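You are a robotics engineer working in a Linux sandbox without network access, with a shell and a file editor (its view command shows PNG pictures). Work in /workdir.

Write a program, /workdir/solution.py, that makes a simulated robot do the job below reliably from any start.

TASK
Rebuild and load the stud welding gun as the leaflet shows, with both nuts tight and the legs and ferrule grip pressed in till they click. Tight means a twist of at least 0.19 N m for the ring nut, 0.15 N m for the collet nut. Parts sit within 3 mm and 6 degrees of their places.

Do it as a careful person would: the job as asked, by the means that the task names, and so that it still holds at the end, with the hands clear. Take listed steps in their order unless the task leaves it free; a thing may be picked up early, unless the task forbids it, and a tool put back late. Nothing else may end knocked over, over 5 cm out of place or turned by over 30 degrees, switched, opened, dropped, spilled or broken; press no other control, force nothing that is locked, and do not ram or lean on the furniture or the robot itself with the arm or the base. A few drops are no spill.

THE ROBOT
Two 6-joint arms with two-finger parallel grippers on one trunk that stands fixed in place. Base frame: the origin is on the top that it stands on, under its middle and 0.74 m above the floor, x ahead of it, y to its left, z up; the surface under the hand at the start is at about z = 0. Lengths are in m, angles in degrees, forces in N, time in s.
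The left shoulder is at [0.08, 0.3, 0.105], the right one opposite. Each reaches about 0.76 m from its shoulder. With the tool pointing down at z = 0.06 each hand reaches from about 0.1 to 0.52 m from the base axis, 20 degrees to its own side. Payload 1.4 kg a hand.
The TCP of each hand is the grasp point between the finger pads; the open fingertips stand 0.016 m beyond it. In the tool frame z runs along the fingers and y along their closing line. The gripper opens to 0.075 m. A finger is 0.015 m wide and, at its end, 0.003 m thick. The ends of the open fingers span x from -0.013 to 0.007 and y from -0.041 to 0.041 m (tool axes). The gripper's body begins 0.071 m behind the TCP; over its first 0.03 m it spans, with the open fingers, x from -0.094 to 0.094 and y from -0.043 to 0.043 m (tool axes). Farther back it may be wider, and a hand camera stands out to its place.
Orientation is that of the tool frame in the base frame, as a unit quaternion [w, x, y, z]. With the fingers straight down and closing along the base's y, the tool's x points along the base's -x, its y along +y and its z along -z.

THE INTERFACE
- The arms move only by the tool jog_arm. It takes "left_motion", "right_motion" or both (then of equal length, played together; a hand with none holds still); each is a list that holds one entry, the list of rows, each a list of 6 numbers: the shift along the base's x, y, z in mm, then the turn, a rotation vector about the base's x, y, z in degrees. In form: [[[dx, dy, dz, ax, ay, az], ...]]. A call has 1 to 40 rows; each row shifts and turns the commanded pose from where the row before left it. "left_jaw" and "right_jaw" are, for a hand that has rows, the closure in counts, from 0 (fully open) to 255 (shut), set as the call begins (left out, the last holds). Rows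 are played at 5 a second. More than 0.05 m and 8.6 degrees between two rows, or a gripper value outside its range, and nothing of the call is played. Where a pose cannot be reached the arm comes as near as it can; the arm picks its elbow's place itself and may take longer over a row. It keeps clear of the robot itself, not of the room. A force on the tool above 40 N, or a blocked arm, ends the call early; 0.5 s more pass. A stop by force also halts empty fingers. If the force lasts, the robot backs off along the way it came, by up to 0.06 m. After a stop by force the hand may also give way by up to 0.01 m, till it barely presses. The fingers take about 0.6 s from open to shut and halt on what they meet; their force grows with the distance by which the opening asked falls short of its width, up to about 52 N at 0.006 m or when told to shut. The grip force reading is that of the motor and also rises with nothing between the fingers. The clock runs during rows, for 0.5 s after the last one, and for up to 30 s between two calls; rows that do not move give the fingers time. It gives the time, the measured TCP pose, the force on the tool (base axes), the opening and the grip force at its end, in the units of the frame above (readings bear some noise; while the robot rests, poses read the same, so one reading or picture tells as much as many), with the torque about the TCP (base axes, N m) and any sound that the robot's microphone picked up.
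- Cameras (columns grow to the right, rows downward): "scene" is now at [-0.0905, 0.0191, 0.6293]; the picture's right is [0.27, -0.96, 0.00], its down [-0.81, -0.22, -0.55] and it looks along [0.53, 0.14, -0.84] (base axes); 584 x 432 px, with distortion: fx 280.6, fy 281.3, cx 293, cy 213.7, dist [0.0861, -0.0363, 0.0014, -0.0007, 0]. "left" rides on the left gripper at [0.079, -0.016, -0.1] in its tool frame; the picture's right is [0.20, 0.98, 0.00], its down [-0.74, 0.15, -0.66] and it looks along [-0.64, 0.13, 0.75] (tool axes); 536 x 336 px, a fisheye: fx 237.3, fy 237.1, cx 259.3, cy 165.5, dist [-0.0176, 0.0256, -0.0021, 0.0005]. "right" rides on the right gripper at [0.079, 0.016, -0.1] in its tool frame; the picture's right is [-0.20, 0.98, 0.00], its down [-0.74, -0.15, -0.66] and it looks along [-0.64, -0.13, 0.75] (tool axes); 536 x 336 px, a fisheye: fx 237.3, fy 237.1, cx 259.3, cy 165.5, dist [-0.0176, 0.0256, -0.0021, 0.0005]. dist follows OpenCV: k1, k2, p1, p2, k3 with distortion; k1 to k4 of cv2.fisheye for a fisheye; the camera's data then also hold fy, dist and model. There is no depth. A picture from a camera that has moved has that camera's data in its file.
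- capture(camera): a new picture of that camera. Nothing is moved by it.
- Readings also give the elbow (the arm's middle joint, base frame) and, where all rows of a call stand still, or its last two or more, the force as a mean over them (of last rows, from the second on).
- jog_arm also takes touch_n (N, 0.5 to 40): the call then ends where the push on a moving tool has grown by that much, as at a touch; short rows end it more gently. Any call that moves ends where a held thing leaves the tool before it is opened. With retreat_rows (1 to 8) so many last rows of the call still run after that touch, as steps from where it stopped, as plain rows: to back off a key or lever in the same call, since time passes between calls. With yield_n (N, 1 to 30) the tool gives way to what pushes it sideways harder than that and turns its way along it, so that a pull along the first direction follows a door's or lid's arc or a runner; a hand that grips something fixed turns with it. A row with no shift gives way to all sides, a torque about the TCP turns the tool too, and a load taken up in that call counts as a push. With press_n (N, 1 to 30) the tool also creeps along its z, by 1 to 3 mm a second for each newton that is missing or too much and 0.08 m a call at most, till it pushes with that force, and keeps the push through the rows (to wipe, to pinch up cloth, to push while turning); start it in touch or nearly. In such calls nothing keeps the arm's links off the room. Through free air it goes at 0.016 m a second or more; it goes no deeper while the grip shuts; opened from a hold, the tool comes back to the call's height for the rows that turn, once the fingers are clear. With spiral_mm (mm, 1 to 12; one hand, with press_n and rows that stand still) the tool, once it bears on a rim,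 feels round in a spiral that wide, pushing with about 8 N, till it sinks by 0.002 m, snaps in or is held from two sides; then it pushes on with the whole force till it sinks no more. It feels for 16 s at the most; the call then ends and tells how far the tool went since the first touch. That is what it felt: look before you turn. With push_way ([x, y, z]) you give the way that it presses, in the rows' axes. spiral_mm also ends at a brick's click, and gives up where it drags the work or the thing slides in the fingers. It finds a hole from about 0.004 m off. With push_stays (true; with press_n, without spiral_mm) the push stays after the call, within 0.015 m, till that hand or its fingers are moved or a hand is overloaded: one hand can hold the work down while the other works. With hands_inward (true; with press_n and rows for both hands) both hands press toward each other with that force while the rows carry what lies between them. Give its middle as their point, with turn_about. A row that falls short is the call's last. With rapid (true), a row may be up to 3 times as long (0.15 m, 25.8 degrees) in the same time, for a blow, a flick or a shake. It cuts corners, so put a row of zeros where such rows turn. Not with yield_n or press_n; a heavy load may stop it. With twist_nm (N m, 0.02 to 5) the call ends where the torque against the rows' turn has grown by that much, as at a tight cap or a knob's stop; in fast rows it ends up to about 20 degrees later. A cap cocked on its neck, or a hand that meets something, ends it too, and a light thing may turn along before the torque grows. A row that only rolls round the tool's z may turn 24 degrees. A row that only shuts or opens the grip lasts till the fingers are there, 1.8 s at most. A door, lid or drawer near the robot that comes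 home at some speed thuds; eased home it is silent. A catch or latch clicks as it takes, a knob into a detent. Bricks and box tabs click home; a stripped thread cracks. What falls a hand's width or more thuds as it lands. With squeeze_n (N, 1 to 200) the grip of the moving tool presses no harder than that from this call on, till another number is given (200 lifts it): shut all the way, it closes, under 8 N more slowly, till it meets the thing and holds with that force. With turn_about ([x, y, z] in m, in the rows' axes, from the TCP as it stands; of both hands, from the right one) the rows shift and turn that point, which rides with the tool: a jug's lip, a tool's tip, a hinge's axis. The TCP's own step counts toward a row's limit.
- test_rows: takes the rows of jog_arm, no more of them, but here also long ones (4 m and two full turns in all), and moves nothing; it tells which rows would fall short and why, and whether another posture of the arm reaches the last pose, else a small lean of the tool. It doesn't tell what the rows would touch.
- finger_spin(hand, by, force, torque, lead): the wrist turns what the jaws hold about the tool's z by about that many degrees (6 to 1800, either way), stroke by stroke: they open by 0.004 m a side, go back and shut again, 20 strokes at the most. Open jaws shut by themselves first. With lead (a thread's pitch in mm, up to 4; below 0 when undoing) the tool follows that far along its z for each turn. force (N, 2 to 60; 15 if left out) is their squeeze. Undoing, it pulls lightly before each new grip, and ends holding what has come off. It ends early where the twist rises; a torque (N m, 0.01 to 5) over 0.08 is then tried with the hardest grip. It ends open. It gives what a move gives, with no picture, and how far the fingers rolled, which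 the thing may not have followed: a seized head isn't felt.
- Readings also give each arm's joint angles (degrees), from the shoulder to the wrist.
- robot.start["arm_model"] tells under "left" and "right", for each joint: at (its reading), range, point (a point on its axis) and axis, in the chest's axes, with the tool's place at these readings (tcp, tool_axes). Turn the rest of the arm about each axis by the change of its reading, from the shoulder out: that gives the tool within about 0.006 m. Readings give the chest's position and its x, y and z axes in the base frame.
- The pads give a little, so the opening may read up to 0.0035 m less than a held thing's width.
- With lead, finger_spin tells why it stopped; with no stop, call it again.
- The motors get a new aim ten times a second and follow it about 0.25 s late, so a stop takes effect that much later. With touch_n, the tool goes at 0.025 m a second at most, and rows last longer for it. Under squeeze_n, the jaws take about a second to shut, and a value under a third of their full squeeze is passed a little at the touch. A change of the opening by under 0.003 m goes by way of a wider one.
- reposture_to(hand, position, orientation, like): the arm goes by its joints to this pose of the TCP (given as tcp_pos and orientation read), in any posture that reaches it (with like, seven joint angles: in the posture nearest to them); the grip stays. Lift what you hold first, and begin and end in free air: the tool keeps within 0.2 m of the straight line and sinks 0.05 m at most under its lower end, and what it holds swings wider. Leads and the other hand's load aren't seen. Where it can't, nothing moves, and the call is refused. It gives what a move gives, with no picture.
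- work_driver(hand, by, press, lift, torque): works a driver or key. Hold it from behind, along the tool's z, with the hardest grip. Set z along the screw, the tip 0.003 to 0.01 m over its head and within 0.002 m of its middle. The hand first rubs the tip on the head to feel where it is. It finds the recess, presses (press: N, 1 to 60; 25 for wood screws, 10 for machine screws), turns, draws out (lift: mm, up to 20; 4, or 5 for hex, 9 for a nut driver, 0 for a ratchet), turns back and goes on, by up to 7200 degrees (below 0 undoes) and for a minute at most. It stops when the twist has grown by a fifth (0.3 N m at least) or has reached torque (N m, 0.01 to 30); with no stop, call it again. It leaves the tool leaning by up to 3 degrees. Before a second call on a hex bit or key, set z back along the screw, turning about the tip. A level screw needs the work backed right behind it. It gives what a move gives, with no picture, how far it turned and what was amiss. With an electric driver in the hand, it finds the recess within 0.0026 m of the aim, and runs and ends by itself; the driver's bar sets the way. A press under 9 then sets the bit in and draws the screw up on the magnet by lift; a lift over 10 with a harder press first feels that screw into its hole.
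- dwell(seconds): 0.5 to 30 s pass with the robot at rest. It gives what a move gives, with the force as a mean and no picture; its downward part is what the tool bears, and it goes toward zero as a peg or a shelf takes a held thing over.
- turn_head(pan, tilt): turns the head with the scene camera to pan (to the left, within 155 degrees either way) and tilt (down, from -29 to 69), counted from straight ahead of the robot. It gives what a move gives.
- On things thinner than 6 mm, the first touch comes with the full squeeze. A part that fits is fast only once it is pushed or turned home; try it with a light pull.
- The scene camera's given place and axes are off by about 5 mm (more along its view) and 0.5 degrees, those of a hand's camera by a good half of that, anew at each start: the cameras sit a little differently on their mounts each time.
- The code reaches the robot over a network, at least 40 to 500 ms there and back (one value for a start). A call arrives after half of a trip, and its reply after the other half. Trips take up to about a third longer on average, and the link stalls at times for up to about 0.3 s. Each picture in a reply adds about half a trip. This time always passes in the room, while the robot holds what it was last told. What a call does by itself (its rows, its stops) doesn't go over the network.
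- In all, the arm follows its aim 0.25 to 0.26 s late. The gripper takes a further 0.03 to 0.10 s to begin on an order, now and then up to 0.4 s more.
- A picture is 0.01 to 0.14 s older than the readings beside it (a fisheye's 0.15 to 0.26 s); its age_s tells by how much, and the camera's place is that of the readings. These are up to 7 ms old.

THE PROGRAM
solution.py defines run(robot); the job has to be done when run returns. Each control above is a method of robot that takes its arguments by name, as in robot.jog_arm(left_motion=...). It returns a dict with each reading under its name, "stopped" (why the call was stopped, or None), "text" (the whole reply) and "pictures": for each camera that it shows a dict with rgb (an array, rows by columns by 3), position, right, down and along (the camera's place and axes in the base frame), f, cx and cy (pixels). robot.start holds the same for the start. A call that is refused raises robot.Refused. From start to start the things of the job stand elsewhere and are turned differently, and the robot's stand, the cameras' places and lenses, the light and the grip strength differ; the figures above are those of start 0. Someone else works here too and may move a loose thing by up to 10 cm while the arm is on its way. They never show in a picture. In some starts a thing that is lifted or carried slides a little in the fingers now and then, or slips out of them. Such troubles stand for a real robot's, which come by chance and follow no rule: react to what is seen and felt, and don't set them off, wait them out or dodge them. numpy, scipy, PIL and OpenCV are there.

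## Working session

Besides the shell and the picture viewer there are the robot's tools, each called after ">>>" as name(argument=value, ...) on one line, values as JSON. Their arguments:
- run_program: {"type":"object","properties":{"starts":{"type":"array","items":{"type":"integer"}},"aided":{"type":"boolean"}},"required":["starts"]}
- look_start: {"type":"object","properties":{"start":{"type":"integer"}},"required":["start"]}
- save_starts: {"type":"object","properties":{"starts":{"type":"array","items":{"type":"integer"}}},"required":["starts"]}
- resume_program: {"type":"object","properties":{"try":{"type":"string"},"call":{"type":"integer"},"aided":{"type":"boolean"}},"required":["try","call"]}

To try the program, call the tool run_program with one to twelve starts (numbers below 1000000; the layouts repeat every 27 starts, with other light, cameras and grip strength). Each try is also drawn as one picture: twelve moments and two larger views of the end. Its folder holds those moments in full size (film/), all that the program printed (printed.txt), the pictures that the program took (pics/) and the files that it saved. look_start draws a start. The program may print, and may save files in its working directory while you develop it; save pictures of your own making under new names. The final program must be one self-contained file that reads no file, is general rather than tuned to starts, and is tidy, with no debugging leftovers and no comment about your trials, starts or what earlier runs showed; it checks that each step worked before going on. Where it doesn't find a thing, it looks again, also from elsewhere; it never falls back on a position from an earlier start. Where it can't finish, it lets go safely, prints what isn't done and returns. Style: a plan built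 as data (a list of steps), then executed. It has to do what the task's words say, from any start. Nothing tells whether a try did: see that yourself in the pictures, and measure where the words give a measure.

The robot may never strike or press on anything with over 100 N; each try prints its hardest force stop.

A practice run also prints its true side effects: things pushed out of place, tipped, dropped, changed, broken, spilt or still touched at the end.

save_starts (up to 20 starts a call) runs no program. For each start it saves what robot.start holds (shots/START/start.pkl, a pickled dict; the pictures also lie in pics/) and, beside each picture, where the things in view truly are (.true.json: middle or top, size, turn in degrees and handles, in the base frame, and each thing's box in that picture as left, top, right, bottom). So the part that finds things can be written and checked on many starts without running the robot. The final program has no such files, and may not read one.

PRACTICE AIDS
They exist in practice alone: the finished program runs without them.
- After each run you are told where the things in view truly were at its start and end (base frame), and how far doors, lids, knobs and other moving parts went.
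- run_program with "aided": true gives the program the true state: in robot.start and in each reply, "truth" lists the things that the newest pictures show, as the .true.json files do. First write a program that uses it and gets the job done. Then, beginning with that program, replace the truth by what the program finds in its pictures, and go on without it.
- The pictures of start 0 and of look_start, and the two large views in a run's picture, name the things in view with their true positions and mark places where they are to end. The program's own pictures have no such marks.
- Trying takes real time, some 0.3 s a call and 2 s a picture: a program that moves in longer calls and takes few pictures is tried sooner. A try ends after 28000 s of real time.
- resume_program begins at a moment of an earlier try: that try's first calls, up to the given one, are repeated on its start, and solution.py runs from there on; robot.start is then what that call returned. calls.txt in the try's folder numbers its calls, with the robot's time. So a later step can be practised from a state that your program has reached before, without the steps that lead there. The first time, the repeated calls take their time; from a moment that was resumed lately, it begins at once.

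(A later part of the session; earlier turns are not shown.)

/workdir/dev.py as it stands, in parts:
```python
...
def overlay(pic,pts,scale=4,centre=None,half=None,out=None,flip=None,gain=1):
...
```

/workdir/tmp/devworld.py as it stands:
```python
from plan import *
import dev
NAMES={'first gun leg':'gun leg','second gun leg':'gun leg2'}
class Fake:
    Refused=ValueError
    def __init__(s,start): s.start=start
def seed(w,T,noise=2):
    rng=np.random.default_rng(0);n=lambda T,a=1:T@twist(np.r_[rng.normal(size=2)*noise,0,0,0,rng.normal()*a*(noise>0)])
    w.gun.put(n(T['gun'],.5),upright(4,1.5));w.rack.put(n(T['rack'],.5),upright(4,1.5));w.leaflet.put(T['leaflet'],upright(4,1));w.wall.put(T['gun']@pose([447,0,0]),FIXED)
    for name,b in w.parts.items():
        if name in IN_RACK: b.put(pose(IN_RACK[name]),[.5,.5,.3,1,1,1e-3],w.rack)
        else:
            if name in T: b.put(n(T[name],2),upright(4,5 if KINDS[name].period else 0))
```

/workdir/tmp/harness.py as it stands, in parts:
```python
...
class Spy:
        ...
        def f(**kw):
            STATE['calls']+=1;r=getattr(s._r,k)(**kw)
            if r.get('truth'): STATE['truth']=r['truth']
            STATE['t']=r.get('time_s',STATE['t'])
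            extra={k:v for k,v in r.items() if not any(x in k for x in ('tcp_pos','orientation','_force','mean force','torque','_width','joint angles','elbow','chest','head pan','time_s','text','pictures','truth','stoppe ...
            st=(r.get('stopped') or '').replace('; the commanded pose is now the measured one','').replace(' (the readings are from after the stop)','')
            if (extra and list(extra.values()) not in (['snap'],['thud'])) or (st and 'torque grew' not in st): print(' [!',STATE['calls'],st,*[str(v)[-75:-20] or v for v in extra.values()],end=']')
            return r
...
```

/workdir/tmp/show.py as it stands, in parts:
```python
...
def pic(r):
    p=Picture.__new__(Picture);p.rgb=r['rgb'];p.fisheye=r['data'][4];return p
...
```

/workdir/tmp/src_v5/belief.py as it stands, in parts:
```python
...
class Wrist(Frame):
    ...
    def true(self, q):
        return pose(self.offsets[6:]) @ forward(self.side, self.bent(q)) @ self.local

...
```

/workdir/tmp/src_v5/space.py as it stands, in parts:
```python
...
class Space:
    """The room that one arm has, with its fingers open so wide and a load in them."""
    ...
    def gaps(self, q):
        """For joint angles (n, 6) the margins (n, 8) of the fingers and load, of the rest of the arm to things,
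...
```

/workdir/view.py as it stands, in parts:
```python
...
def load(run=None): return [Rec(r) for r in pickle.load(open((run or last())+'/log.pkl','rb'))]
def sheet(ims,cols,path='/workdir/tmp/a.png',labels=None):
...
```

>>> run_program(starts=[209,236,210,204,205,213,218,225], aided=true)

```text
start 209: the program ran to its end; ended at 1006 s after 548 calls; force stops 0; side effects: none; picture: runs/040_start209/film.png
truly, at the start (base frame, m): plunge spring middle [0.452, 0.144, 0.011], turned 9.0 degrees; gun piston middle [0.151, 0.248, 0.029], turned 91.0 degrees; dust bellows middle [0.131, 0.432, 0.011], turned -179.0 degrees; stud collet middle [0.152, -0.125, 0.019], turned -96.0 degrees; long weld stud middle [0.38, -0.145, 0.029], turned -90.0 degrees; foot plate middle [0.31, -0.377, 0.006], turned 21.0 degrees; ceramic ferrule middle [0.421, -0.017, 0.008], turned 158.0 degrees; ring nut middle [0.232, 0.397, 0.008], turned -35.0 degrees; collet nut middle [0.34, 0.329, 0.008], turned 177.0 degrees; gun leg middle [0.38, -0.195, 0.063], turned -90.0 degrees; gun leg middle [0.38, -0.245, 0.063], turned -90.0 degrees; ferrule grip middle [0.185, -0.27, 0.01], turned -177.0 degrees; leaflet middle [0.505, 0.396, 0.133], turned -99.0 degrees
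truly, at the end (base frame, m): gun piston middle [0.33, 0.1, 0.141], turned -1.0 degrees; dust bellows middle [0.33, 0.1, 0.142], turned 142.0 degrees; stud collet middle [0.33, 0.1, 0.173], turned 33.0 degrees; long weld stud middle [0.33, 0.1, 0.198], turned -9.0 degrees; foot plate middle [0.33, 0.101, 0.2], turned 90.0 degrees; ceramic ferrule middle [0.33, 0.1, 0.214], turned 71.0 degrees; ring nut middle [0.33, 0.1, 0.123], turned -115.0 degrees; collet nut middle [0.33, 0.1, 0.166], turned 97.0 degrees; gun leg middle [0.33, 0.146, 0.149], turned -51.0 degrees; gun leg middle [0.33, 0.054, 0.149], turned -50.0 degrees; ferrule grip middle [0.33, 0.101, 0.205], turned -105.0 degrees; leaflet middle [0.51, 0.4, 0.133], turned -98.0 degrees
 |survey t0 c15 |spring t46
  !! c18 i8 is not where it was @ take [453 154  11] t0 true 
  !! c27 i11 is not where it was @ take [453 153  11] t0 true  d=112.9 |piston t190 d=111.0 |nut t238 d=119.2 |nut t284 598 no 0.06 1079 0.74 |bellows t409 d=130.8 |collet t454
  !! c214 i62 the hand does not get down to the stud collet @ fetch [ 152 -118   19] t0 true (152,-125 z0-38 t0 y-96) d=154.4 |nut t520 d=160.2 |nut t559 1083 0.76 |stud t687 d=172.5 |leg t729 d=89.2c |leg t784 114:115/103 d=89.3c |plate t839 d=194.5 |grip t882 SLID [ 1  0 -2  0  8  0] d=193.8c |ferrule t937 214.5:215/216 d=207.7
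The gun is rebuilt and loaded.
real 974 s cpu 141 s

start 236: the program ran to its end; ended at 1401 s after 650 calls; force stops 0; side effects: none; picture: runs/040_start236/film.png
truly, at the start (base frame, m): plunge spring middle [0.452, 0.144, 0.011], turned 9.0 degrees; gun piston middle [0.151, 0.248, 0.029], turned 91.0 degrees; dust bellows middle [0.131, 0.432, 0.011], turned -179.0 degrees; stud collet middle [0.152, -0.125, 0.019], turned -96.0 degrees; long weld stud middle [0.38, -0.145, 0.029], turned -90.0 degrees; foot plate middle [0.31, -0.377, 0.006], turned 21.0 degrees; ceramic ferrule middle [0.421, -0.017, 0.008], turned 158.0 degrees; ring nut middle [0.232, 0.397, 0.008], turned -35.0 degrees; collet nut middle [0.34, 0.329, 0.008], turned 177.0 degrees; gun leg middle [0.38, -0.195, 0.063], turned -90.0 degrees; gun leg middle [0.38, -0.245, 0.063], turned -90.0 degrees; ferrule grip middle [0.185, -0.27, 0.01], turned -177.0 degrees; leaflet middle [0.505, 0.396, 0.133], turned -99.0 degrees
truly, at the end (base frame, m): dust bellows middle [0.33, 0.1, 0.142], turned 141.0 degrees; stud collet middle [0.33, 0.1, 0.173], turned -4.0 degrees; foot plate middle [0.33, 0.1, 0.2], turned 90.0 degrees; ceramic ferrule middle [0.33, 0.1, 0.214], turned 149.0 degrees; ring nut middle [0.33, 0.1, 0.123], turned 156.0 degrees; collet nut middle [0.33, 0.1, 0.166], turned 106.0 degrees; gun leg middle [0.33, 0.146, 0.149], turned -56.0 degrees; gun leg middle [0.33, 0.054, 0.149], turned -50.0 degrees; ferrule grip middle [0.33, 0.1, 0.205], turned -1.0 degrees; leaflet middle [0.511, 0.397, 0.133], turned -98.0 degrees
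 |survey t0 c15 |spring t51
  !! c18 i8 is not where it was @ take [447 148  11] t0 true 
  !! c30 i12 is not where it was @ take [450 150  11] t0 true (452,144 z0-22 t0 y9) d=115.6 |piston t219 d=110.3 |nut t275
  !! c96 i32 has moved @ fetch [213 493   8] t0 true (217,487 z0-16 t0 y-34) d=119.0 |nut t350 413 no 0.08 1079 0.96 |bellows t485 d=130.2 |collet t535 d=153.9 |nut t589 d=160.5 |nut t637 1090 0.38 |stud t785 d=172.2 |leg t837 SLID [-5  0 -1  0 -1  0] SLID [-1  0 -4  0  0  0] 114:131 SLID [-4  0 -8  0  6  0]/121 SLID [  3   0 -11   0   2   0]/115 d=89.0c |leg t944 114:116/103 d=89.8c |plate t1012 d=194.8 |grip t1066
  !! c504 i142 the hand does not get down to the ferrule grip @ fetch [ 183 -267   10] t0 true (185,-269 z0-20 t0 y-171)
  !! c520 i145 the hand does not get down to the ferrule grip @ fetch [ 185 -265   10] t0 true (185,-269 z0-20 t0 y-171)
  !! c537 i148 the hand does not get down to the ferrule grip @ fetch [ 185 -267   10] t0 true (185,-268 z0-20 t0 y-170) 205:204 d=193.2c |ferrule t1313 223:224/216 214.5:216/206 d=208.1
The gun is rebuilt and loaded.
real 1207 s cpu 166 s

start 210: the program ran to its end; ended at 957 s after 555 calls; force stops 0; side effects: none; picture: runs/040_start210/film.png
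truly, at the start (base frame, m): plunge spring middle [0.231, -0.118, 0.011], turned -104.0 degrees; gun piston middle [0.139, 0.098, 0.029], turned 101.0 degrees; dust bellows middle [0.114, 0.169, 0.011], turned -106.0 degrees; stud collet middle [0.477, -0.272, 0.019], turned 139.0 degrees; long weld stud middle [0.442, -0.117, 0.029], turned -45.0 degrees; foot plate middle [0.304, -0.277, 0.006], turned 157.0 degrees; ceramic ferrule middle [0.341, 0.065, 0.008], turned -24.0 degrees; ring nut middle [0.208, 0.245, 0.008], turned 174.0 degrees; collet nut middle [0.076, 0.035, 0.008], turned 146.0 degrees; gun leg middle [0.477, -0.152, 0.063], turned -45.0 degrees; gun leg middle [0.513, -0.187, 0.063], turned -45.0 degrees; ferrule grip middle [0.207, -0.171, 0.01], turned 74.0 degrees; leaflet middle [0.265, 0.417, 0.133], turned -42.0 degrees
truly, at the end (base frame, m): dust bellows middle [0.233, 0.022, 0.142], turned -102.0 degrees; foot plate middle [0.233, 0.021, 0.2], turned -45.0 degrees; ceramic ferrule middle [0.234, 0.021, 0.214], turned -118.0 degrees; ring nut middle [0.233, 0.021, 0.123], turned 129.0 degrees; collet nut middle [0.234, 0.021, 0.166], turned -162.0 degrees; gun leg middle [0.201, 0.054, 0.149], turned 35.0 degrees; gun leg middle [0.266, -0.011, 0.149], turned 45.0 degrees; ferrule grip middle [0.233, 0.021, 0.205], turned 119.0 degrees; leaflet middle [0.265, 0.417, 0.133], turned -42.0 degrees
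 |survey t0 c15 |spring t54 SLID [ -1   0  -2  -1 -11   0] SLID [ 1  0  2  0 11  0] d=113.6 |piston t119 d=110.6 |nut t157 170:170 125:126 d=119.6 |nut t222 597 no 0.07 1033 no 0.04 1081 0.86 |bellows t357 170:170/160 d=131.8 |collet t417 d=154.2 |nut t455 170:169/160 d=159.5 |nut t524 1088 0.57 |stud t667 d=172.2 |leg t707 d=90.0c |leg t750 d=90.4c |plate t794 d=194.5 |grip t845 205:206/197 d=195.6c |ferrule t898 223:223/215 d=207.7
The gun is rebuilt and loaded.
real 911 s cpu 110 s

start 204: the program ran to its end; ended at 850 s after 488 calls; force stops 0; side effects: none; picture: runs/040_start204/film.png
truly, at the start (base frame, m): plunge spring middle [0.372, 0.219, 0.011], turned 147.0 degrees; dust bellows middle [0.153, 0.509, 0.011], turned -17.0 degrees; stud collet middle [0.258, 0.001, 0.019], turned 27.0 degrees; long weld stud middle [0.33, -0.095, 0.029], turned -90.0 degrees; foot plate middle [0.43, 0.054, 0.006], turned -96.0 degrees; ceramic ferrule middle [0.255, -0.178, 0.008], turned 121.0 degrees; ring nut middle [0.306, 0.377, 0.008], turned -177.0 degrees; collet nut middle [0.299, 0.561, 0.008], turned 63.0 degrees; gun leg middle [0.33, -0.145, 0.063], turned -90.0 degrees; gun leg middle [0.33, -0.195, 0.063], turned -90.0 degrees; ferrule grip middle [0.191, 0.251, 0.01], turned -69.0 degrees; leaflet middle [0.566, 0.453, 0.133], turned -78.0 degrees
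truly, at the end (base frame, m): gun piston middle [0.28, 0.15, 0.141], turned 180.0 degrees; dust bellows middle [0.28, 0.15, 0.142], turned -158.0 degrees; stud collet middle [0.28, 0.15, 0.173], turned 28.0 degrees; foot plate middle [0.28, 0.15, 0.2], turned -90.0 degrees; ceramic ferrule middle [0.28, 0.15, 0.214], turned 175.0 degrees; ring nut middle [0.28, 0.15, 0.123], turned 133.0 degrees; collet nut middle [0.28, 0.15, 0.166], turned 3.0 degrees; gun leg middle [0.28, 0.196, 0.149], turned -50.0 degrees; gun leg middle [0.28, 0.104, 0.149], turned -40.0 degrees; ferrule grip middle [0.28, 0.15, 0.205], turned -69.0 degrees; leaflet middle [0.566, 0.453, 0.133], turned -78.0 degrees
 |survey t0 c15 |spring t54 d=114.2 |piston t94 d=110.8 |nut t135 d=118.9 |nut t178 1079 0.53 |bellows t295 d=130.3 |collet t344 d=153.5 |nut t387 d=161.6 |nut t428 1088 0.46 |stud t552 192:191 d=172.4 |leg t594 d=88.2c |leg t646 d=89.3c |plate t691 d=194.3 |grip t733 205:205/194 d=194.1c |ferrule t794 d=204.3
The gun is rebuilt and loaded.
real 793 s cpu 86 s

start 205: the program ran to its end; ended at 1474 s after 765 calls; force stops 0; side effects: none; picture: runs/040_start205/film.png
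truly, at the start (base frame, m): plunge spring middle [0.228, 0.234, 0.011], turned 93.0 degrees; gun piston middle [0.068, -0.144, 0.029], turned -18.0 degrees; dust bellows middle [0.365, -0.066, 0.011], turned 15.0 degrees; stud collet middle [0.343, -0.248, 0.019], turned -88.0 degrees; long weld stud middle [0.33, -0.395, 0.029], turned -90.0 degrees; foot plate middle [0.06, -0.472, 0.006], turned 49.0 degrees; ceramic ferrule middle [0.124, -0.224, 0.008], turned 75.0 degrees; ring nut middle [0.292, -0.008, 0.008], turned -87.0 degrees; collet nut middle [0.156, -0.146, 0.008], turned 90.0 degrees; gun leg middle [0.33, -0.445, 0.063], turned -90.0 degrees; gun leg middle [0.33, -0.495, 0.063], turned -90.0 degrees; ferrule grip middle [0.392, -0.553, 0.01], turned -39.0 degrees; leaflet middle [0.518, 0.097, 0.133], turned -91.0 degrees
truly, at the end (base frame, m): dust bellows middle [0.28, -0.15, 0.142], turned 73.0 degrees; long weld stud middle [0.28, -0.15, 0.198], turned 40.0 degrees; foot plate middle [0.279, -0.15, 0.2], turned -90.0 degrees; ceramic ferrule middle [0.279, -0.15, 0.214], turned 80.0 degrees; ring nut middle [0.28, -0.15, 0.123], turned -87.0 degrees; collet nut middle [0.28, -0.15, 0.166], turned -22.0 degrees; gun leg middle [0.28, -0.104, 0.149], turned -134.0 degrees; gun leg middle [0.28, -0.196, 0.149], turned -30.0 degrees; ferrule grip middle [0.279, -0.15, 0.205], turned 31.0 degrees
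 |survey t0 c20 |spring t72 SLID [ -3   0   0   0 -10   0] d=115.5 |piston t133 d=110.9 |nut t177 d=118.9 |nut t234 1079 0.85 |bellows t365 d=130.9 seat [-2.   0.3 -0.8  0.5  0.8] |collet t418 d=153.0 |nut t465 d=161.5 |nut t515 1092 0.54 |stud t667 d=172.2 |leg t718 114:115/115/115 114:116/115/115 114:113
  !! c419 i118 does not go in @ run [279 -98 185] t0 true (283,-105 z127-246 t8 y-20) (330,-495 z4-122 t0 y-90) 114:115/115/115 114:115/115/116 114:116
  !! c478 i134 does not go in @ run [280 -97 185] t0 true (284,-103 z126-244 t2 y-18) (330,-495 z4-122 t0 y-90) 114:116/115/115 114:115/115/115 114:115
  !! c542 i150 does not go in @ run [279 -99 182] t0 true (283,-104 z121-239 t5 y-16) (330,-495 z4-122 t0 y-90) [! 547  thud, thud] [! 548 stopped in row 1 (right hand): the held thing left the tool]
  !! c548 i151 the right arm was stopped @ travel [ 233 -341  331] t20 true (195,-272 z-1-12 t90 y22) (330,-495 z4-122 t0 y-90)
  !! c558 i154 is nowhere to be seen @ do [ 254 -343  334] t0 true (195,-272 z-1-12 t90 y22) (330,-495 z4-122 t0 y-90)
  !! c572 i159 has moved @ fetch [ 187 -266    6] t91 true (195,-272 z-1-12 t90 y22) (330,-495 z4-122 t0 y-90) d=87.4c |leg t1198 d=89.7c |plate t1253 d=194.7 |grip t1312 205:205 d=194.8c |ferrule t1370 [! 721  w 1: the arm would meet the robot's body; short by 0.00] [! 723  w 1: the arm would meet the robot's body; short by 0.00]
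  !! c726 i205 the left arm was stopped @ glide [ 118 -215    8] t0 true (124,-224 z0-16 t0 y75) [! 737  w 1: the arm would meet the robot's body; short by 0.00] d=205.3
The gun is rebuilt and loaded.
real 1283 s cpu 150 s

start 213: the program ran to its end; ended at 1076 s after 568 calls; force stops 0; side effects: none; picture: runs/040_start213/film.png
truly, at the start (base frame, m): plunge spring middle [0.163, 0.465, 0.011], turned -82.0 degrees; gun piston middle [0.101, 0.092, 0.029], turned -24.0 degrees; dust bellows middle [0.299, 0.228, 0.011], turned 101.0 degrees; stud collet middle [0.196, 0.084, 0.019], turned -172.0 degrees; long weld stud middle [0.33, -0.145, 0.029], turned -90.0 degrees; foot plate middle [0.306, -0.033, 0.006], turned 33.0 degrees; ceramic ferrule middle [0.333, -0.319, 0.008], turned 156.0 degrees; ring nut middle [0.211, 0.305, 0.008], turned -150.0 degrees; collet nut middle [0.43, 0.133, 0.008], turned -179.0 degrees; gun leg middle [0.33, -0.195, 0.063], turned -90.0 degrees; gun leg middle [0.33, -0.245, 0.063], turned -90.0 degrees; ferrule grip middle [0.225, -0.158, 0.01], turned -114.0 degrees; leaflet middle [0.56, 0.383, 0.133], turned -95.0 degrees
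truly, at the end (base frame, m): gun piston middle [0.28, 0.1, 0.141], turned 0.0 degrees; dust bellows middle [0.28, 0.1, 0.142], turned 31.0 degrees; stud collet middle [0.28, 0.1, 0.173], turned 134.0 degrees; foot plate middle [0.28, 0.1, 0.2], turned 90.0 degrees; ceramic ferrule middle [0.28, 0.1, 0.214], turned -88.0 degrees; ring nut middle [0.28, 0.1, 0.123], turned -81.0 degrees; collet nut middle [0.28, 0.1, 0.166], turned -99.0 degrees; gun leg middle [0.28, 0.146, 0.149], turned -60.0 degrees; gun leg middle [0.28, 0.054, 0.149], turned -31.0 degrees; ferrule grip middle [0.28, 0.1, 0.205], turned -25.0 degrees; leaflet middle [0.56, 0.383, 0.133], turned -95.0 degrees
 |survey t0 c29 |spring t91 d=114.0 |piston t137 d=111.8 |nut t186 d=118.9 |nut t238 1082 0.57 |bellows t361 d=131.1 |collet t415 170:169/158 d=154.5 |nut t474 d=160.9 |nut t527 1091 0.36 |stud t688 192:192/179 d=172.8 |leg t749 114:113 d=88.8c |leg t806 114:116/116/115 114:115/115/104 d=89.9c |plate t919 d=193.6 |grip t966 205:204 d=194.3c seat [ 0.5 -0.3 -2.  -0.6 -0.4] |ferrule t1015 214.5:214 d=207.9
The gun is rebuilt and loaded.
real 966 s cpu 95 s

start 218: the program ran to its end; ended at 929 s after 545 calls; force stops 0; side effects: none; picture: runs/040_start218/film.png
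truly, at the start (base frame, m): plunge spring middle [0.215, 0.133, 0.011], turned 40.0 degrees; gun piston middle [0.524, 0.086, 0.029], turned -78.0 degrees; dust bellows middle [0.237, -0.08, 0.011], turned 41.0 degrees; stud collet middle [0.336, 0.087, 0.019], turned 54.0 degrees; long weld stud middle [0.38, -0.245, 0.029], turned -90.0 degrees; foot plate middle [0.286, -0.2, 0.006], turned 107.0 degrees; ceramic ferrule middle [0.424, -0.169, 0.008], turned 51.0 degrees; ring nut middle [0.249, 0.261, 0.008], turned -166.0 degrees; collet nut middle [0.148, 0.232, 0.008], turned 2.0 degrees; gun leg middle [0.38, -0.295, 0.063], turned -90.0 degrees; gun leg middle [0.38, -0.345, 0.063], turned -90.0 degrees; ferrule grip middle [0.357, -0.455, 0.01], turned 87.0 degrees; leaflet middle [0.478, 0.379, 0.133], turned -102.0 degrees
truly, at the end (base frame, m): gun piston middle [0.33, 0.0, 0.141], turned -91.0 degrees; dust bellows middle [0.33, 0.0, 0.142], turned 47.0 degrees; stud collet middle [0.33, 0.0, 0.173], turned 121.0 degrees; foot plate middle [0.33, 0.0, 0.2], turned 90.0 degrees; ceramic ferrule middle [0.33, 0.0, 0.214], turned 53.0 degrees; ring nut middle [0.33, 0.0, 0.123], turned 144.0 degrees; collet nut middle [0.33, 0.0, 0.166], turned -27.0 degrees; gun leg middle [0.33, 0.046, 0.149], turned -39.0 degrees; gun leg middle [0.33, -0.046, 0.149], turned -40.0 degrees; ferrule grip middle [0.33, 0.0, 0.205], turned 142.0 degrees; leaflet middle [0.478, 0.379, 0.133], turned -102.0 degrees
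 |survey t0 c15 |spring t46 d=114.3 |piston t87 SLID [-4  0  3  0 -1  1] d=111.5 |nut t122 d=119.1 |nut t164 1080 0.55 |bellows t295
  !! c161 i46 has moved @ fetch [237  -6  10] t0 true (234,19 z0-21 t0 y45)
  !! c167 i47 has moved @ fetch [234  19  10] t0 true (234,19 z0-21 t0 y45) d=131.1 |collet t378 d=153.5 |nut t419 179:179/171 d=160.4 |nut t509 1088 0.43 |stud t652 d=172.5 |leg t691 114:115 d=90.0c |leg t734 d=90.0c |plate t779 d=194.4 |grip t832 205:206/197 d=194.9c |ferrule t882 d=208.4
The gun is rebuilt and loaded.
real 881 s cpu 97 s

start 225: the program ran to its end; ended at 937 s after 489 calls; force stops 0; side effects: none; picture: runs/040_start225/film.png
truly, at the start (base frame, m): plunge spring middle [0.129, 0.128, 0.011], turned 76.0 degrees; gun piston middle [0.267, 0.245, 0.029], turned -37.0 degrees; dust bellows middle [0.229, 0.418, 0.011], turned 46.0 degrees; stud collet middle [0.442, 0.122, 0.019], turned -150.0 degrees; long weld stud middle [0.33, -0.095, 0.029], turned -90.0 degrees; foot plate middle [0.159, 0.001, 0.006], turned 26.0 degrees; ceramic ferrule middle [0.076, -0.127, 0.008], turned -75.0 degrees; ring nut middle [0.189, 0.295, 0.008], turned 90.0 degrees; collet nut middle [0.284, 0.361, 0.008], turned 6.0 degrees; gun leg middle [0.33, -0.145, 0.063], turned -90.0 degrees; gun leg middle [0.33, -0.195, 0.063], turned -90.0 degrees; ferrule grip middle [0.423, 0.05, 0.01], turned -131.0 degrees; leaflet middle [0.483, 0.527, 0.133], turned -92.0 degrees
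truly, at the end (base frame, m): gun piston middle [0.28, 0.15, 0.141], turned -1.0 degrees; dust bellows middle [0.28, 0.15, 0.142], turned -98.0 degrees; stud collet middle [0.28, 0.15, 0.173], turned 157.0 degrees; long weld stud middle [0.279, 0.151, 0.198], turned -70.0 degrees; foot plate middle [0.28, 0.15, 0.2], turned 90.0 degrees; ceramic ferrule middle [0.28, 0.15, 0.214], turned -16.0 degrees; ring nut middle [0.28, 0.15, 0.123], turned -120.0 degrees; collet nut middle [0.28, 0.15, 0.166], turned -80.0 degrees; gun leg middle [0.28, 0.196, 0.149], turned -50.0 degrees; gun leg middle [0.28, 0.104, 0.149], turned -40.0 degrees; ferrule grip middle [0.28, 0.15, 0.205], turned 179.0 degrees; leaflet middle [0.483, 0.527, 0.133], turned -92.0 degrees
 |survey t0 c15 |spring t50 d=113.4 |piston t92 d=110.7 |nut t131 d=119.2 |nut t199 1077 0.87 |bellows t325 d=130.5 |collet t380 d=153.1 |nut t421
  !! c204 i64 has moved @ fetch [350 319   8] t0 true (348,318 z0-16 t0 y1) d=160.7 |nut t474 1087 0.42 |stud t606 d=172.2 |leg t651 d=89.2c |leg t707 114:115/100 d=90.3c |plate t761 d=194.5 |grip t812 d=194.7c |ferrule t864 d=205.1
The gun is rebuilt and loaded.
real 859 s cpu 89 s
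```

```bash
cd /workdir && cat > tmp/q9.py <<'E'
from harness import *
run,a,b=sys.argv[1],int(sys.argv[2]),int(sys.argv[3])
L=pickle.load(open(f'/workdir/runs/{run}/log.pkl','rb'))
for i in range(a,b):
    r=L[i];P=r['poses'];n=r['tag']
    if n not in P: print(i,r['cam'],r['call'],'-');continue
    G=inv(P['gun body']);T=G@P[n];side=r['parents'][n]
    print(i,r['cam'][0],r['call'],'foot',T[:3,3].round(1),'ax',(T[:2,2]/RAD).round(1),*(['inhand',(inv(P[n])@r['wrists'][side])[:3,3].round(1),(r['wrists'][side][:3,2]).round(2)] if side in SIDES else []),[(f[0].split()[-1],round(f[1],2)) for f in r['fits'] if f[0] in(n,'gun body')])
E
./py tmp/q9.py 040_start205 100 122; ./py tmp/show.py 040_start205 105:111 -w
```

```text
100 r 354 foot [  49.1 -295.7    3.6] ax [ 0.1 -1.1] [('leg', 0.73), ('leg', 0.75)]
101 r 356 foot [  49.1 -295.8    3.4] ax [ 0.2 -0.9] [('leg', 0.77), ('leg', 0.79)]
102 r 362 foot [  47.4 -294.5   42.2] ax [ 0.3 -1.2] inhand [-2.6  3.1 81. ] [ 0.31 -0.37 -0.88] [('leg', 0.75), ('leg', 0.74)]
103 r 365 foot [ -5.5  45.  125. ] ax [0.6 1.3] inhand [-2.   2.7 81. ] [ 0.45  0.15 -0.88] [('body', 0.79), ('body', 0.79), ('leg', 0.64), ('leg', 0.64)]
104 l 366 foot [-10.8  43.4 125.3] ax [4.3 2.4] inhand [-1.9  2.7 80.7] [ 0.45  0.15 -0.88] [('body', 0.63), ('body', 0.64), ('leg', 0.33), ('leg', 0.64)]
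105 r 368 foot [ -0.8  46.5 118.5] ax [-0.1 -0.1] inhand [-1.4  2.1 80.7] [ 0.51  0.18 -0.84] [('body', 0.76), ('body', 0.76), ('leg', 0.66), ('leg', 0.64)]
106 l 369 foot [  3.5  48.  118.5] ax [-2.1 -0.8] inhand [-2.3  3.2 80.7] [ 0.51  0.18 -0.84] [('body', 0.63), ('body', 0.64), ('leg', 0.67), ('leg', 0.65)]
107 r 374 foot [ -0.3  44.6 119.3] ax [0.3 0.4] inhand [-1.2  1.8 80.5] [ 0.46  0.15 -0.88] [('body', 0.78), ('body', 0.79), ('leg', 0.66), ('leg', 0.66)]
108 l 375 foot [  0.2  44.7 119.1] ax [0.3 0.4] inhand [-1.5  2.3 80.6] [ 0.46  0.15 -0.88] [('body', 0.63), ('body', 0.65), ('leg', 0.63), ('leg', 0.69)]
109 r 383 foot [ -0.8  46.7 120.4] ax [0.4 0.3] inhand [-1.3  2.  80.5] [ 0.45  0.15 -0.88] [('body', 0.8), ('body', 0.81), ('leg', 0.61), ('leg', 0.62)]
110 l 384 foot [ -6.8  44.6 120.5] ax [5.  1.9] inhand [-1.6  2.4 80.6] [ 0.45  0.15 -0.88] [('body', 0.64), ('body', 0.64), ('leg', 0.32), ('leg', 0.53)]
111 r 392 foot [ -1.9  43.9 117.7] ax [0.5 0.7] inhand [-1.6  2.4 80.6] [ 0.51  0.17 -0.84] [('body', 0.78), ('body', 0.77), ('leg', 0.68), ('leg', 0.7)]
112 l 393 foot [  3.3  45.8 118. ] ax [-2.9 -0.5] inhand [-1.8  2.8 80.5] [ 0.51  0.17 -0.84] [('body', 0.63), ('body', 0.64), ('leg', 0.67), ('leg', 0.71)]
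113 r 397 foot [  0.1  46.  117.3] ax [0.4 0.1] inhand [-1.6  2.5 80.5] [ 0.46  0.16 -0.88] [('body', 0.79), ('body', 0.79), ('leg', 0.71), ('leg', 0.71)]
114 l 398 foot [ -4.   44.9 117.1] ax [3.5 1. ] inhand [-1.9  2.8 80.7] [ 0.46  0.16 -0.88] [('body', 0.63), ('body', 0.64), ('leg', 0.35), ('leg', 0.72)]
115 r 406 foot [ -2.   45.4 119.4] ax [0.5 0.4] inhand [-1.5  2.3 80.7] [ 0.49  0.16 -0.85] [('body', 0.81), ('body', 0.81), ('leg', 0.68), ('leg', 0.67)]
116 l 407 foot [ -6.2  44.4 119.6] ax [3.2 1. ] inhand [-1.1  1.9 80.5] [ 0.49  0.16 -0.85] [('body', 0.4), ('body', 0.64), ('leg', 0.17), ('leg', 0.67)]
117 r 415 foot [ -1.8  44.5 118.4] ax [0.6 0.6] inhand [-0.2  0.7 80.5] [ 0.51  0.16 -0.84] [('body', 0.78), ('body', 0.78), ('leg', 0.58), ('leg', 0.59)]
118 l 416 foot [ -3.5  44.6 116.5] ax [3.3 1.1] inhand [-1.6  2.4 82.2] [ 0.51  0.16 -0.84] [('body', 0.55), ('body', 0.61), ('leg', 0.36), ('leg', 0.47)]
119 r 423 foot [ -0.7  44.1 128.3] ax [0.5 0.3] inhand [-1.6  2.4 82.2] [ 0.56  0.17 -0.81] [('body', 0.77), ('body', 0.77), ('leg', 0.6), ('leg', 0.64)]
120 l 424 foot [  3.   45.  130.1] ax [-1.7 -0.2] inhand [-2.   3.  80.5] [ 0.56  0.17 -0.81] [('body', 0.62), ('body', 0.63), ('leg', 0.34), ('leg', 0.66)]
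121 r 426 foot [ -0.6  47.2 120.4] ax [-0.1 -0.2] inhand [-1.1  1.9 80.5] [ 0.51  0.17 -0.84] [('body', 0.79), ('body', 0.79), ('leg', 0.53), ('leg', 0.49)]
```

View /workdir/tmp/a.png

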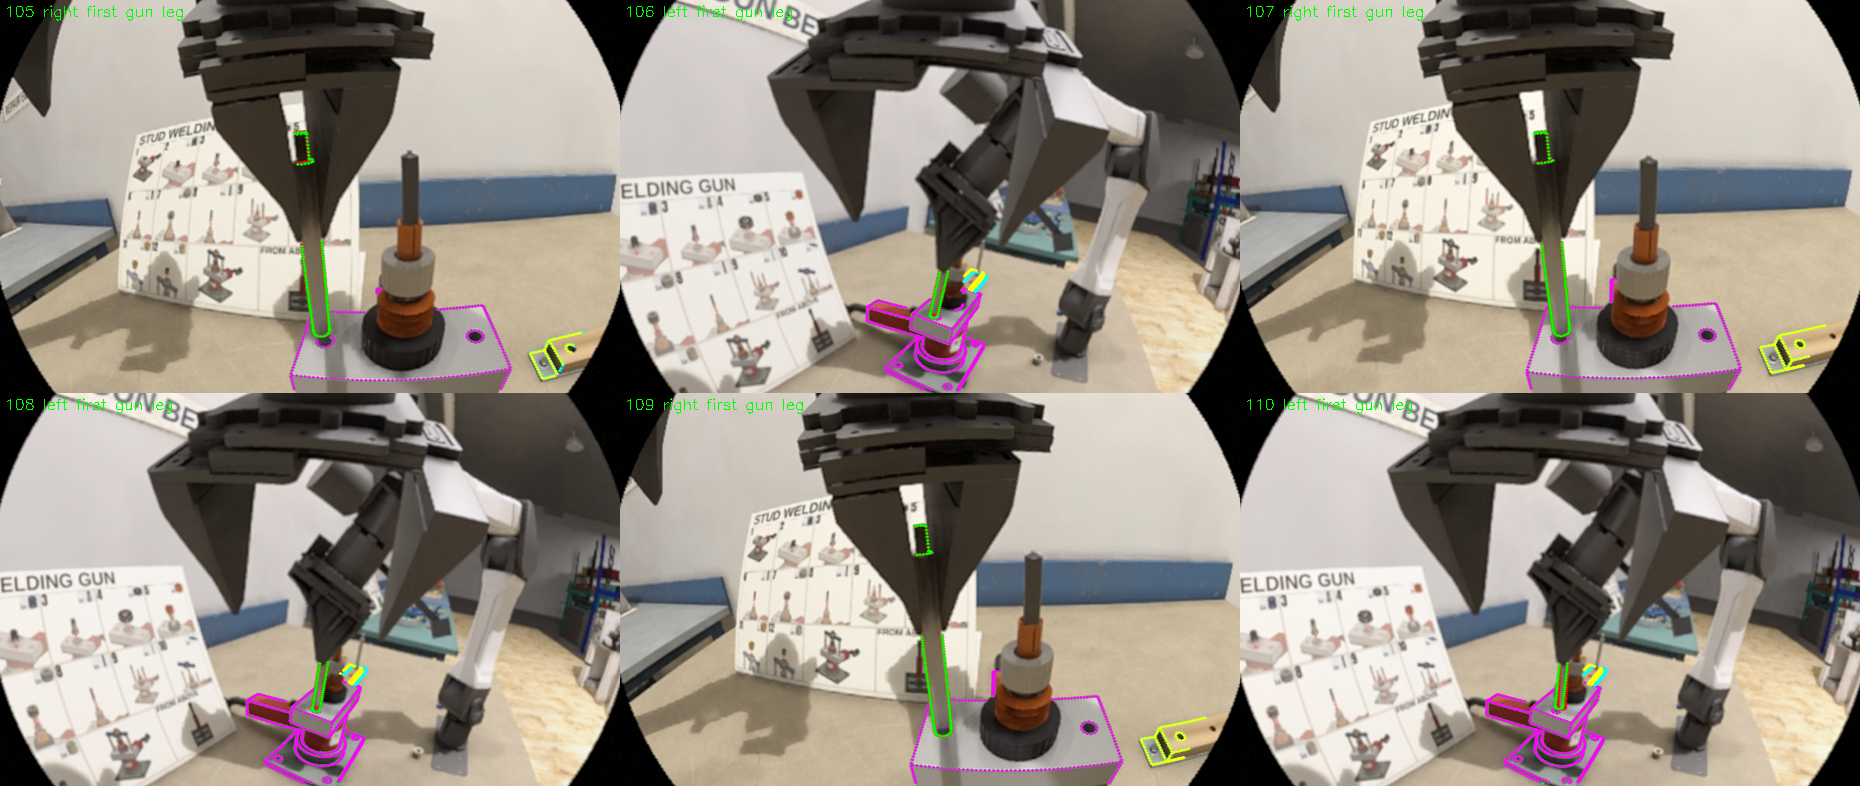

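```bash
cd /workdir && cat > tmp/zoom.py <<'E'
import sys
from show import *
run=sys.argv[1];L=load('/workdir/runs/'+run);h=int(sys.argv[2]);ims=[];lab=[]
for i in map(int,sys.argv[3:]):
    r=L[i];f=[f for f in r['fits'] if f[0]==r['tag']]
    if not f: continue
    c=f[-1][2].mean(0)
    for pts in ([],[f[-1][2]]):
        ims.append(overlay(pic(r),pts,centre=tuple(c),half=(h*0.6,h),out=240,gain=1.5));lab.append(str(i))
sheet(ims,min(8,len(ims)),'/workdir/tmp/a.png',labels=lab)
E
./py tmp/zoom.py 040_start205 40 104 106 108 110 112 114 116 118
```

```text
(no output)
```

View /workdir/tmp/a.png

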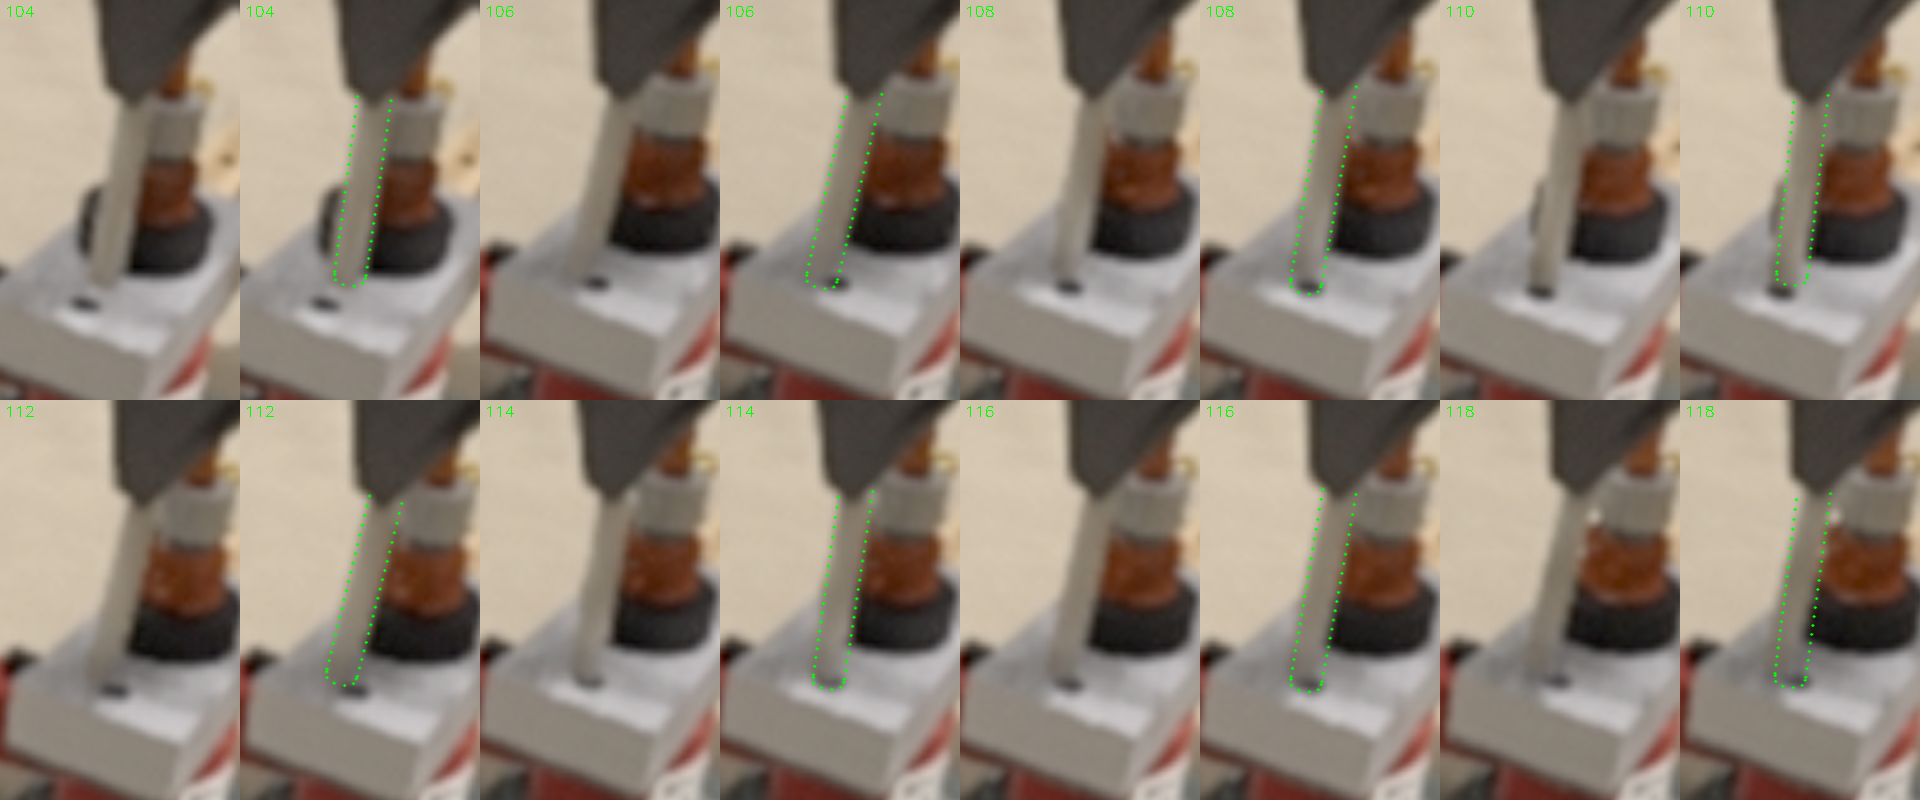

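```bash
cd /workdir && cat > tmp/q10.py <<'E'
from harness import *
for run,c in [('040_start236',504),('040_start236',520),('040_start209',214),('040_start205',726)]:
    w=pickle.load(open(f'/workdir/runs/{run}/trouble{c}.pkl','rb'));M=pickle.load(open(f'/workdir/runs/{run}/moves.pkl','rb'));print(run,c)
    for m in M:
        if c-9<m['call']<=c:
            arm=w.arms[m['side']];sp=Space(w,arm,m['width'],alone=True,ignore=[p for p in w.parts.values() if p.name==m['tag']]);T=arm.wrist.true(m['q1']);G=arm.wrist.true(m['path'][-1])
            print(m['call'],m['side'][0],m['q1'].round(),'miss',(m['path'][-1]-m['q1']).round(1),T[:3,3].round(),(G-T)[:3,3].round(1),sp.gaps(m['path'][-1][None])[0].round().astype(int))
E
./py tmp/q10.py;  ./py tmp/show.py 040_start209 8 11 14 15 16 17 -w
```

```text
040_start236 504
496 l [-69.  55. -40. -47. -42. -52.] miss [-0.2 -0.3 -0.3  0.5  0.5 -0. ] [ 193. -256.   33.] [-0.7  0.   3.4] [ 67  26  22  94 184  34 360  22]
497 l [-70.  56. -40. -48. -41. -52.] miss [ 0.1  0.3 -0.1 -0.3  0.1  0. ] [ 187. -260.   32.] [ 1.4 -1.  -1.7] [ 63  24  15  90 184  28 368  15]
499 l [-70.  56. -39. -49. -41. -52.] miss [-0.  -0.  -0.9  0.6  0.2  0.1] [ 188. -260.   24.] [ 0.6 -1.1  4.4] [ 63  23  15  90 184  27 369  15]
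500 l [-70.  56. -41. -47. -41. -52.] miss [-0.  -0.1  0.8 -1.2  0.1  0.1] [ 188. -259.   30.] [ 0.5 -1.5 -1.6] [ 63  23  14  90 184  27 370  14]
501 l [-70.  56. -39. -48. -41. -52.] miss [-0.1 -0.1 -0.5 -0.4 -0.  -0.1] [ 188. -257.   25.] [ 0.8 -3.4  4.5] [ 63  24  15  90 184  27 370  15]
504 l [-67.  52. -40. -41. -42. -56.] miss [ 0.  -0.4  0.2 -0.2 -0.1  0.1] [ 209. -236.   61.] [ 0.2 -0.2  3.4] [100  36  50 123 181  61 313  50]
040_start236 520
513 l [-77.  51. -35. -53.  -7. -13.] miss [-0.1 -0.3  0.2  0.1 -0.  -0.1] [ 185. -260.   30.] [-1.2  0.7  1.3] [ 59  27  51  61 186  -7 410  17]
515 l [-77.  51. -34. -54.  -7. -13.] miss [-0.  -0.1 -0.8  0.4  0.   0. ] [ 185. -257.   25.] [ 0.2 -2.1  5.2] [ 60  27  51  61 186  -6 412  16]
516 l [-77.  51. -34. -54.  -7. -13.] miss [ 0.   0.1 -0.8  0.3 -0.2 -0. ] [ 185. -257.   26.] [ 0.1 -1.9  3.8] [ 60  27  50  61 186  -6 412  15]
517 l [-77.  51. -34. -54.  -7. -13.] miss [ 0.  -0.  -0.8  0.4 -0.1  0.1] [ 185. -257.   26.] [ 0.1 -1.8  4.4] [ 60  27  50  61 186  -6 412  16]
520 l [-77.  44. -31. -50.  -7. -14.] miss [ 0.1 -0.5 -0.1 -0.2  0.   0.2] [ 184. -234.   67.] [ 0.9 -1.2  5.6] [ 83  40  93  91 185  14 382  59]
040_start209 214
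207 l [-78.  23.   5. -56.  -4. -14.] miss [-0.1  0.4 -0.5  0.2  0.3  0. ] [ 152. -114.   40.] [-0.  -1.2 -0.9] [ 58  26  81  88 187  50 432  25]
209 l [-78.  24.   5. -56.  -5. -14.] miss [-0.1  0.3 -0.5  0.2  0.2  0.1] [ 151. -113.   39.] [ 0.3 -1.8  0.5] [ 58  27  81  88 187  50 432  25]
210 l [-78.  24.   5. -56.  -5. -14.] miss [-0.   0.  -0.2 -0.  -0.1  0. ] [ 152. -114.   39.] [-0.4 -1.   0.5] [ 58  27  81  88 187  50 432  25]
211 l [-78.  24.   4. -56.  -5. -14.] miss [ 0.1  0.   0.4 -0.1  0.2  0. ] [ 151. -117.   42.] [ 0.8  2.1 -2.3] [ 58  27  81  88 187  51 432  25]
214 l [-78.  18.   2. -47.  -4. -14.] miss [-0.  -0.1 -0.1 -0.1 -0.2  0.1] [152. -96.  84.] [-0.7 -0.8  1.3] [ 60  24 127 133 184  81 364  71]
040_start205 726
719 l [-75.  32.   2. -74. -32. -38.] miss [-0.5  0.5 -1.   0.7  0.8  0.1] [ 126. -201.   32.] [-1.4 -2.4 -0.2] [ 15  20  20  46 192   5 451  18]
720 l [-75.  32.   2. -74. -32. -38.] miss [-0.4  0.4 -0.8  0.6  0.8  0.4] [ 126. -201.   32.] [-1.1 -1.9 -0.3] [ 15  21  20  46 192   6 450  18]
722 l [-75.  32.   2. -74. -33. -38.] miss [-1.1  2.  -1.5 -0.8  1.2  1. ] [ 127. -200.   32.] [-5.3 -8.4 -7.9] [  7  15  12  38 192  -3 454  10]
724 l [-75.  32.   2. -74. -33. -38.] miss [-1.1  2.  -1.3 -0.8  1.2  1. ] [ 127. -201.   33.] [-5.4 -7.6 -8.9] [  7  15  12  38 192  -3 454  10]
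726 l [-73.  28.   4. -69. -33. -39.] miss [-0.1 -0.1 -1.   0.5  0.2 -0.1] [ 137. -178.   52.] [ 0.8 -3.6  6.2] [ 43  15  46  74 191  39 438  44]
```

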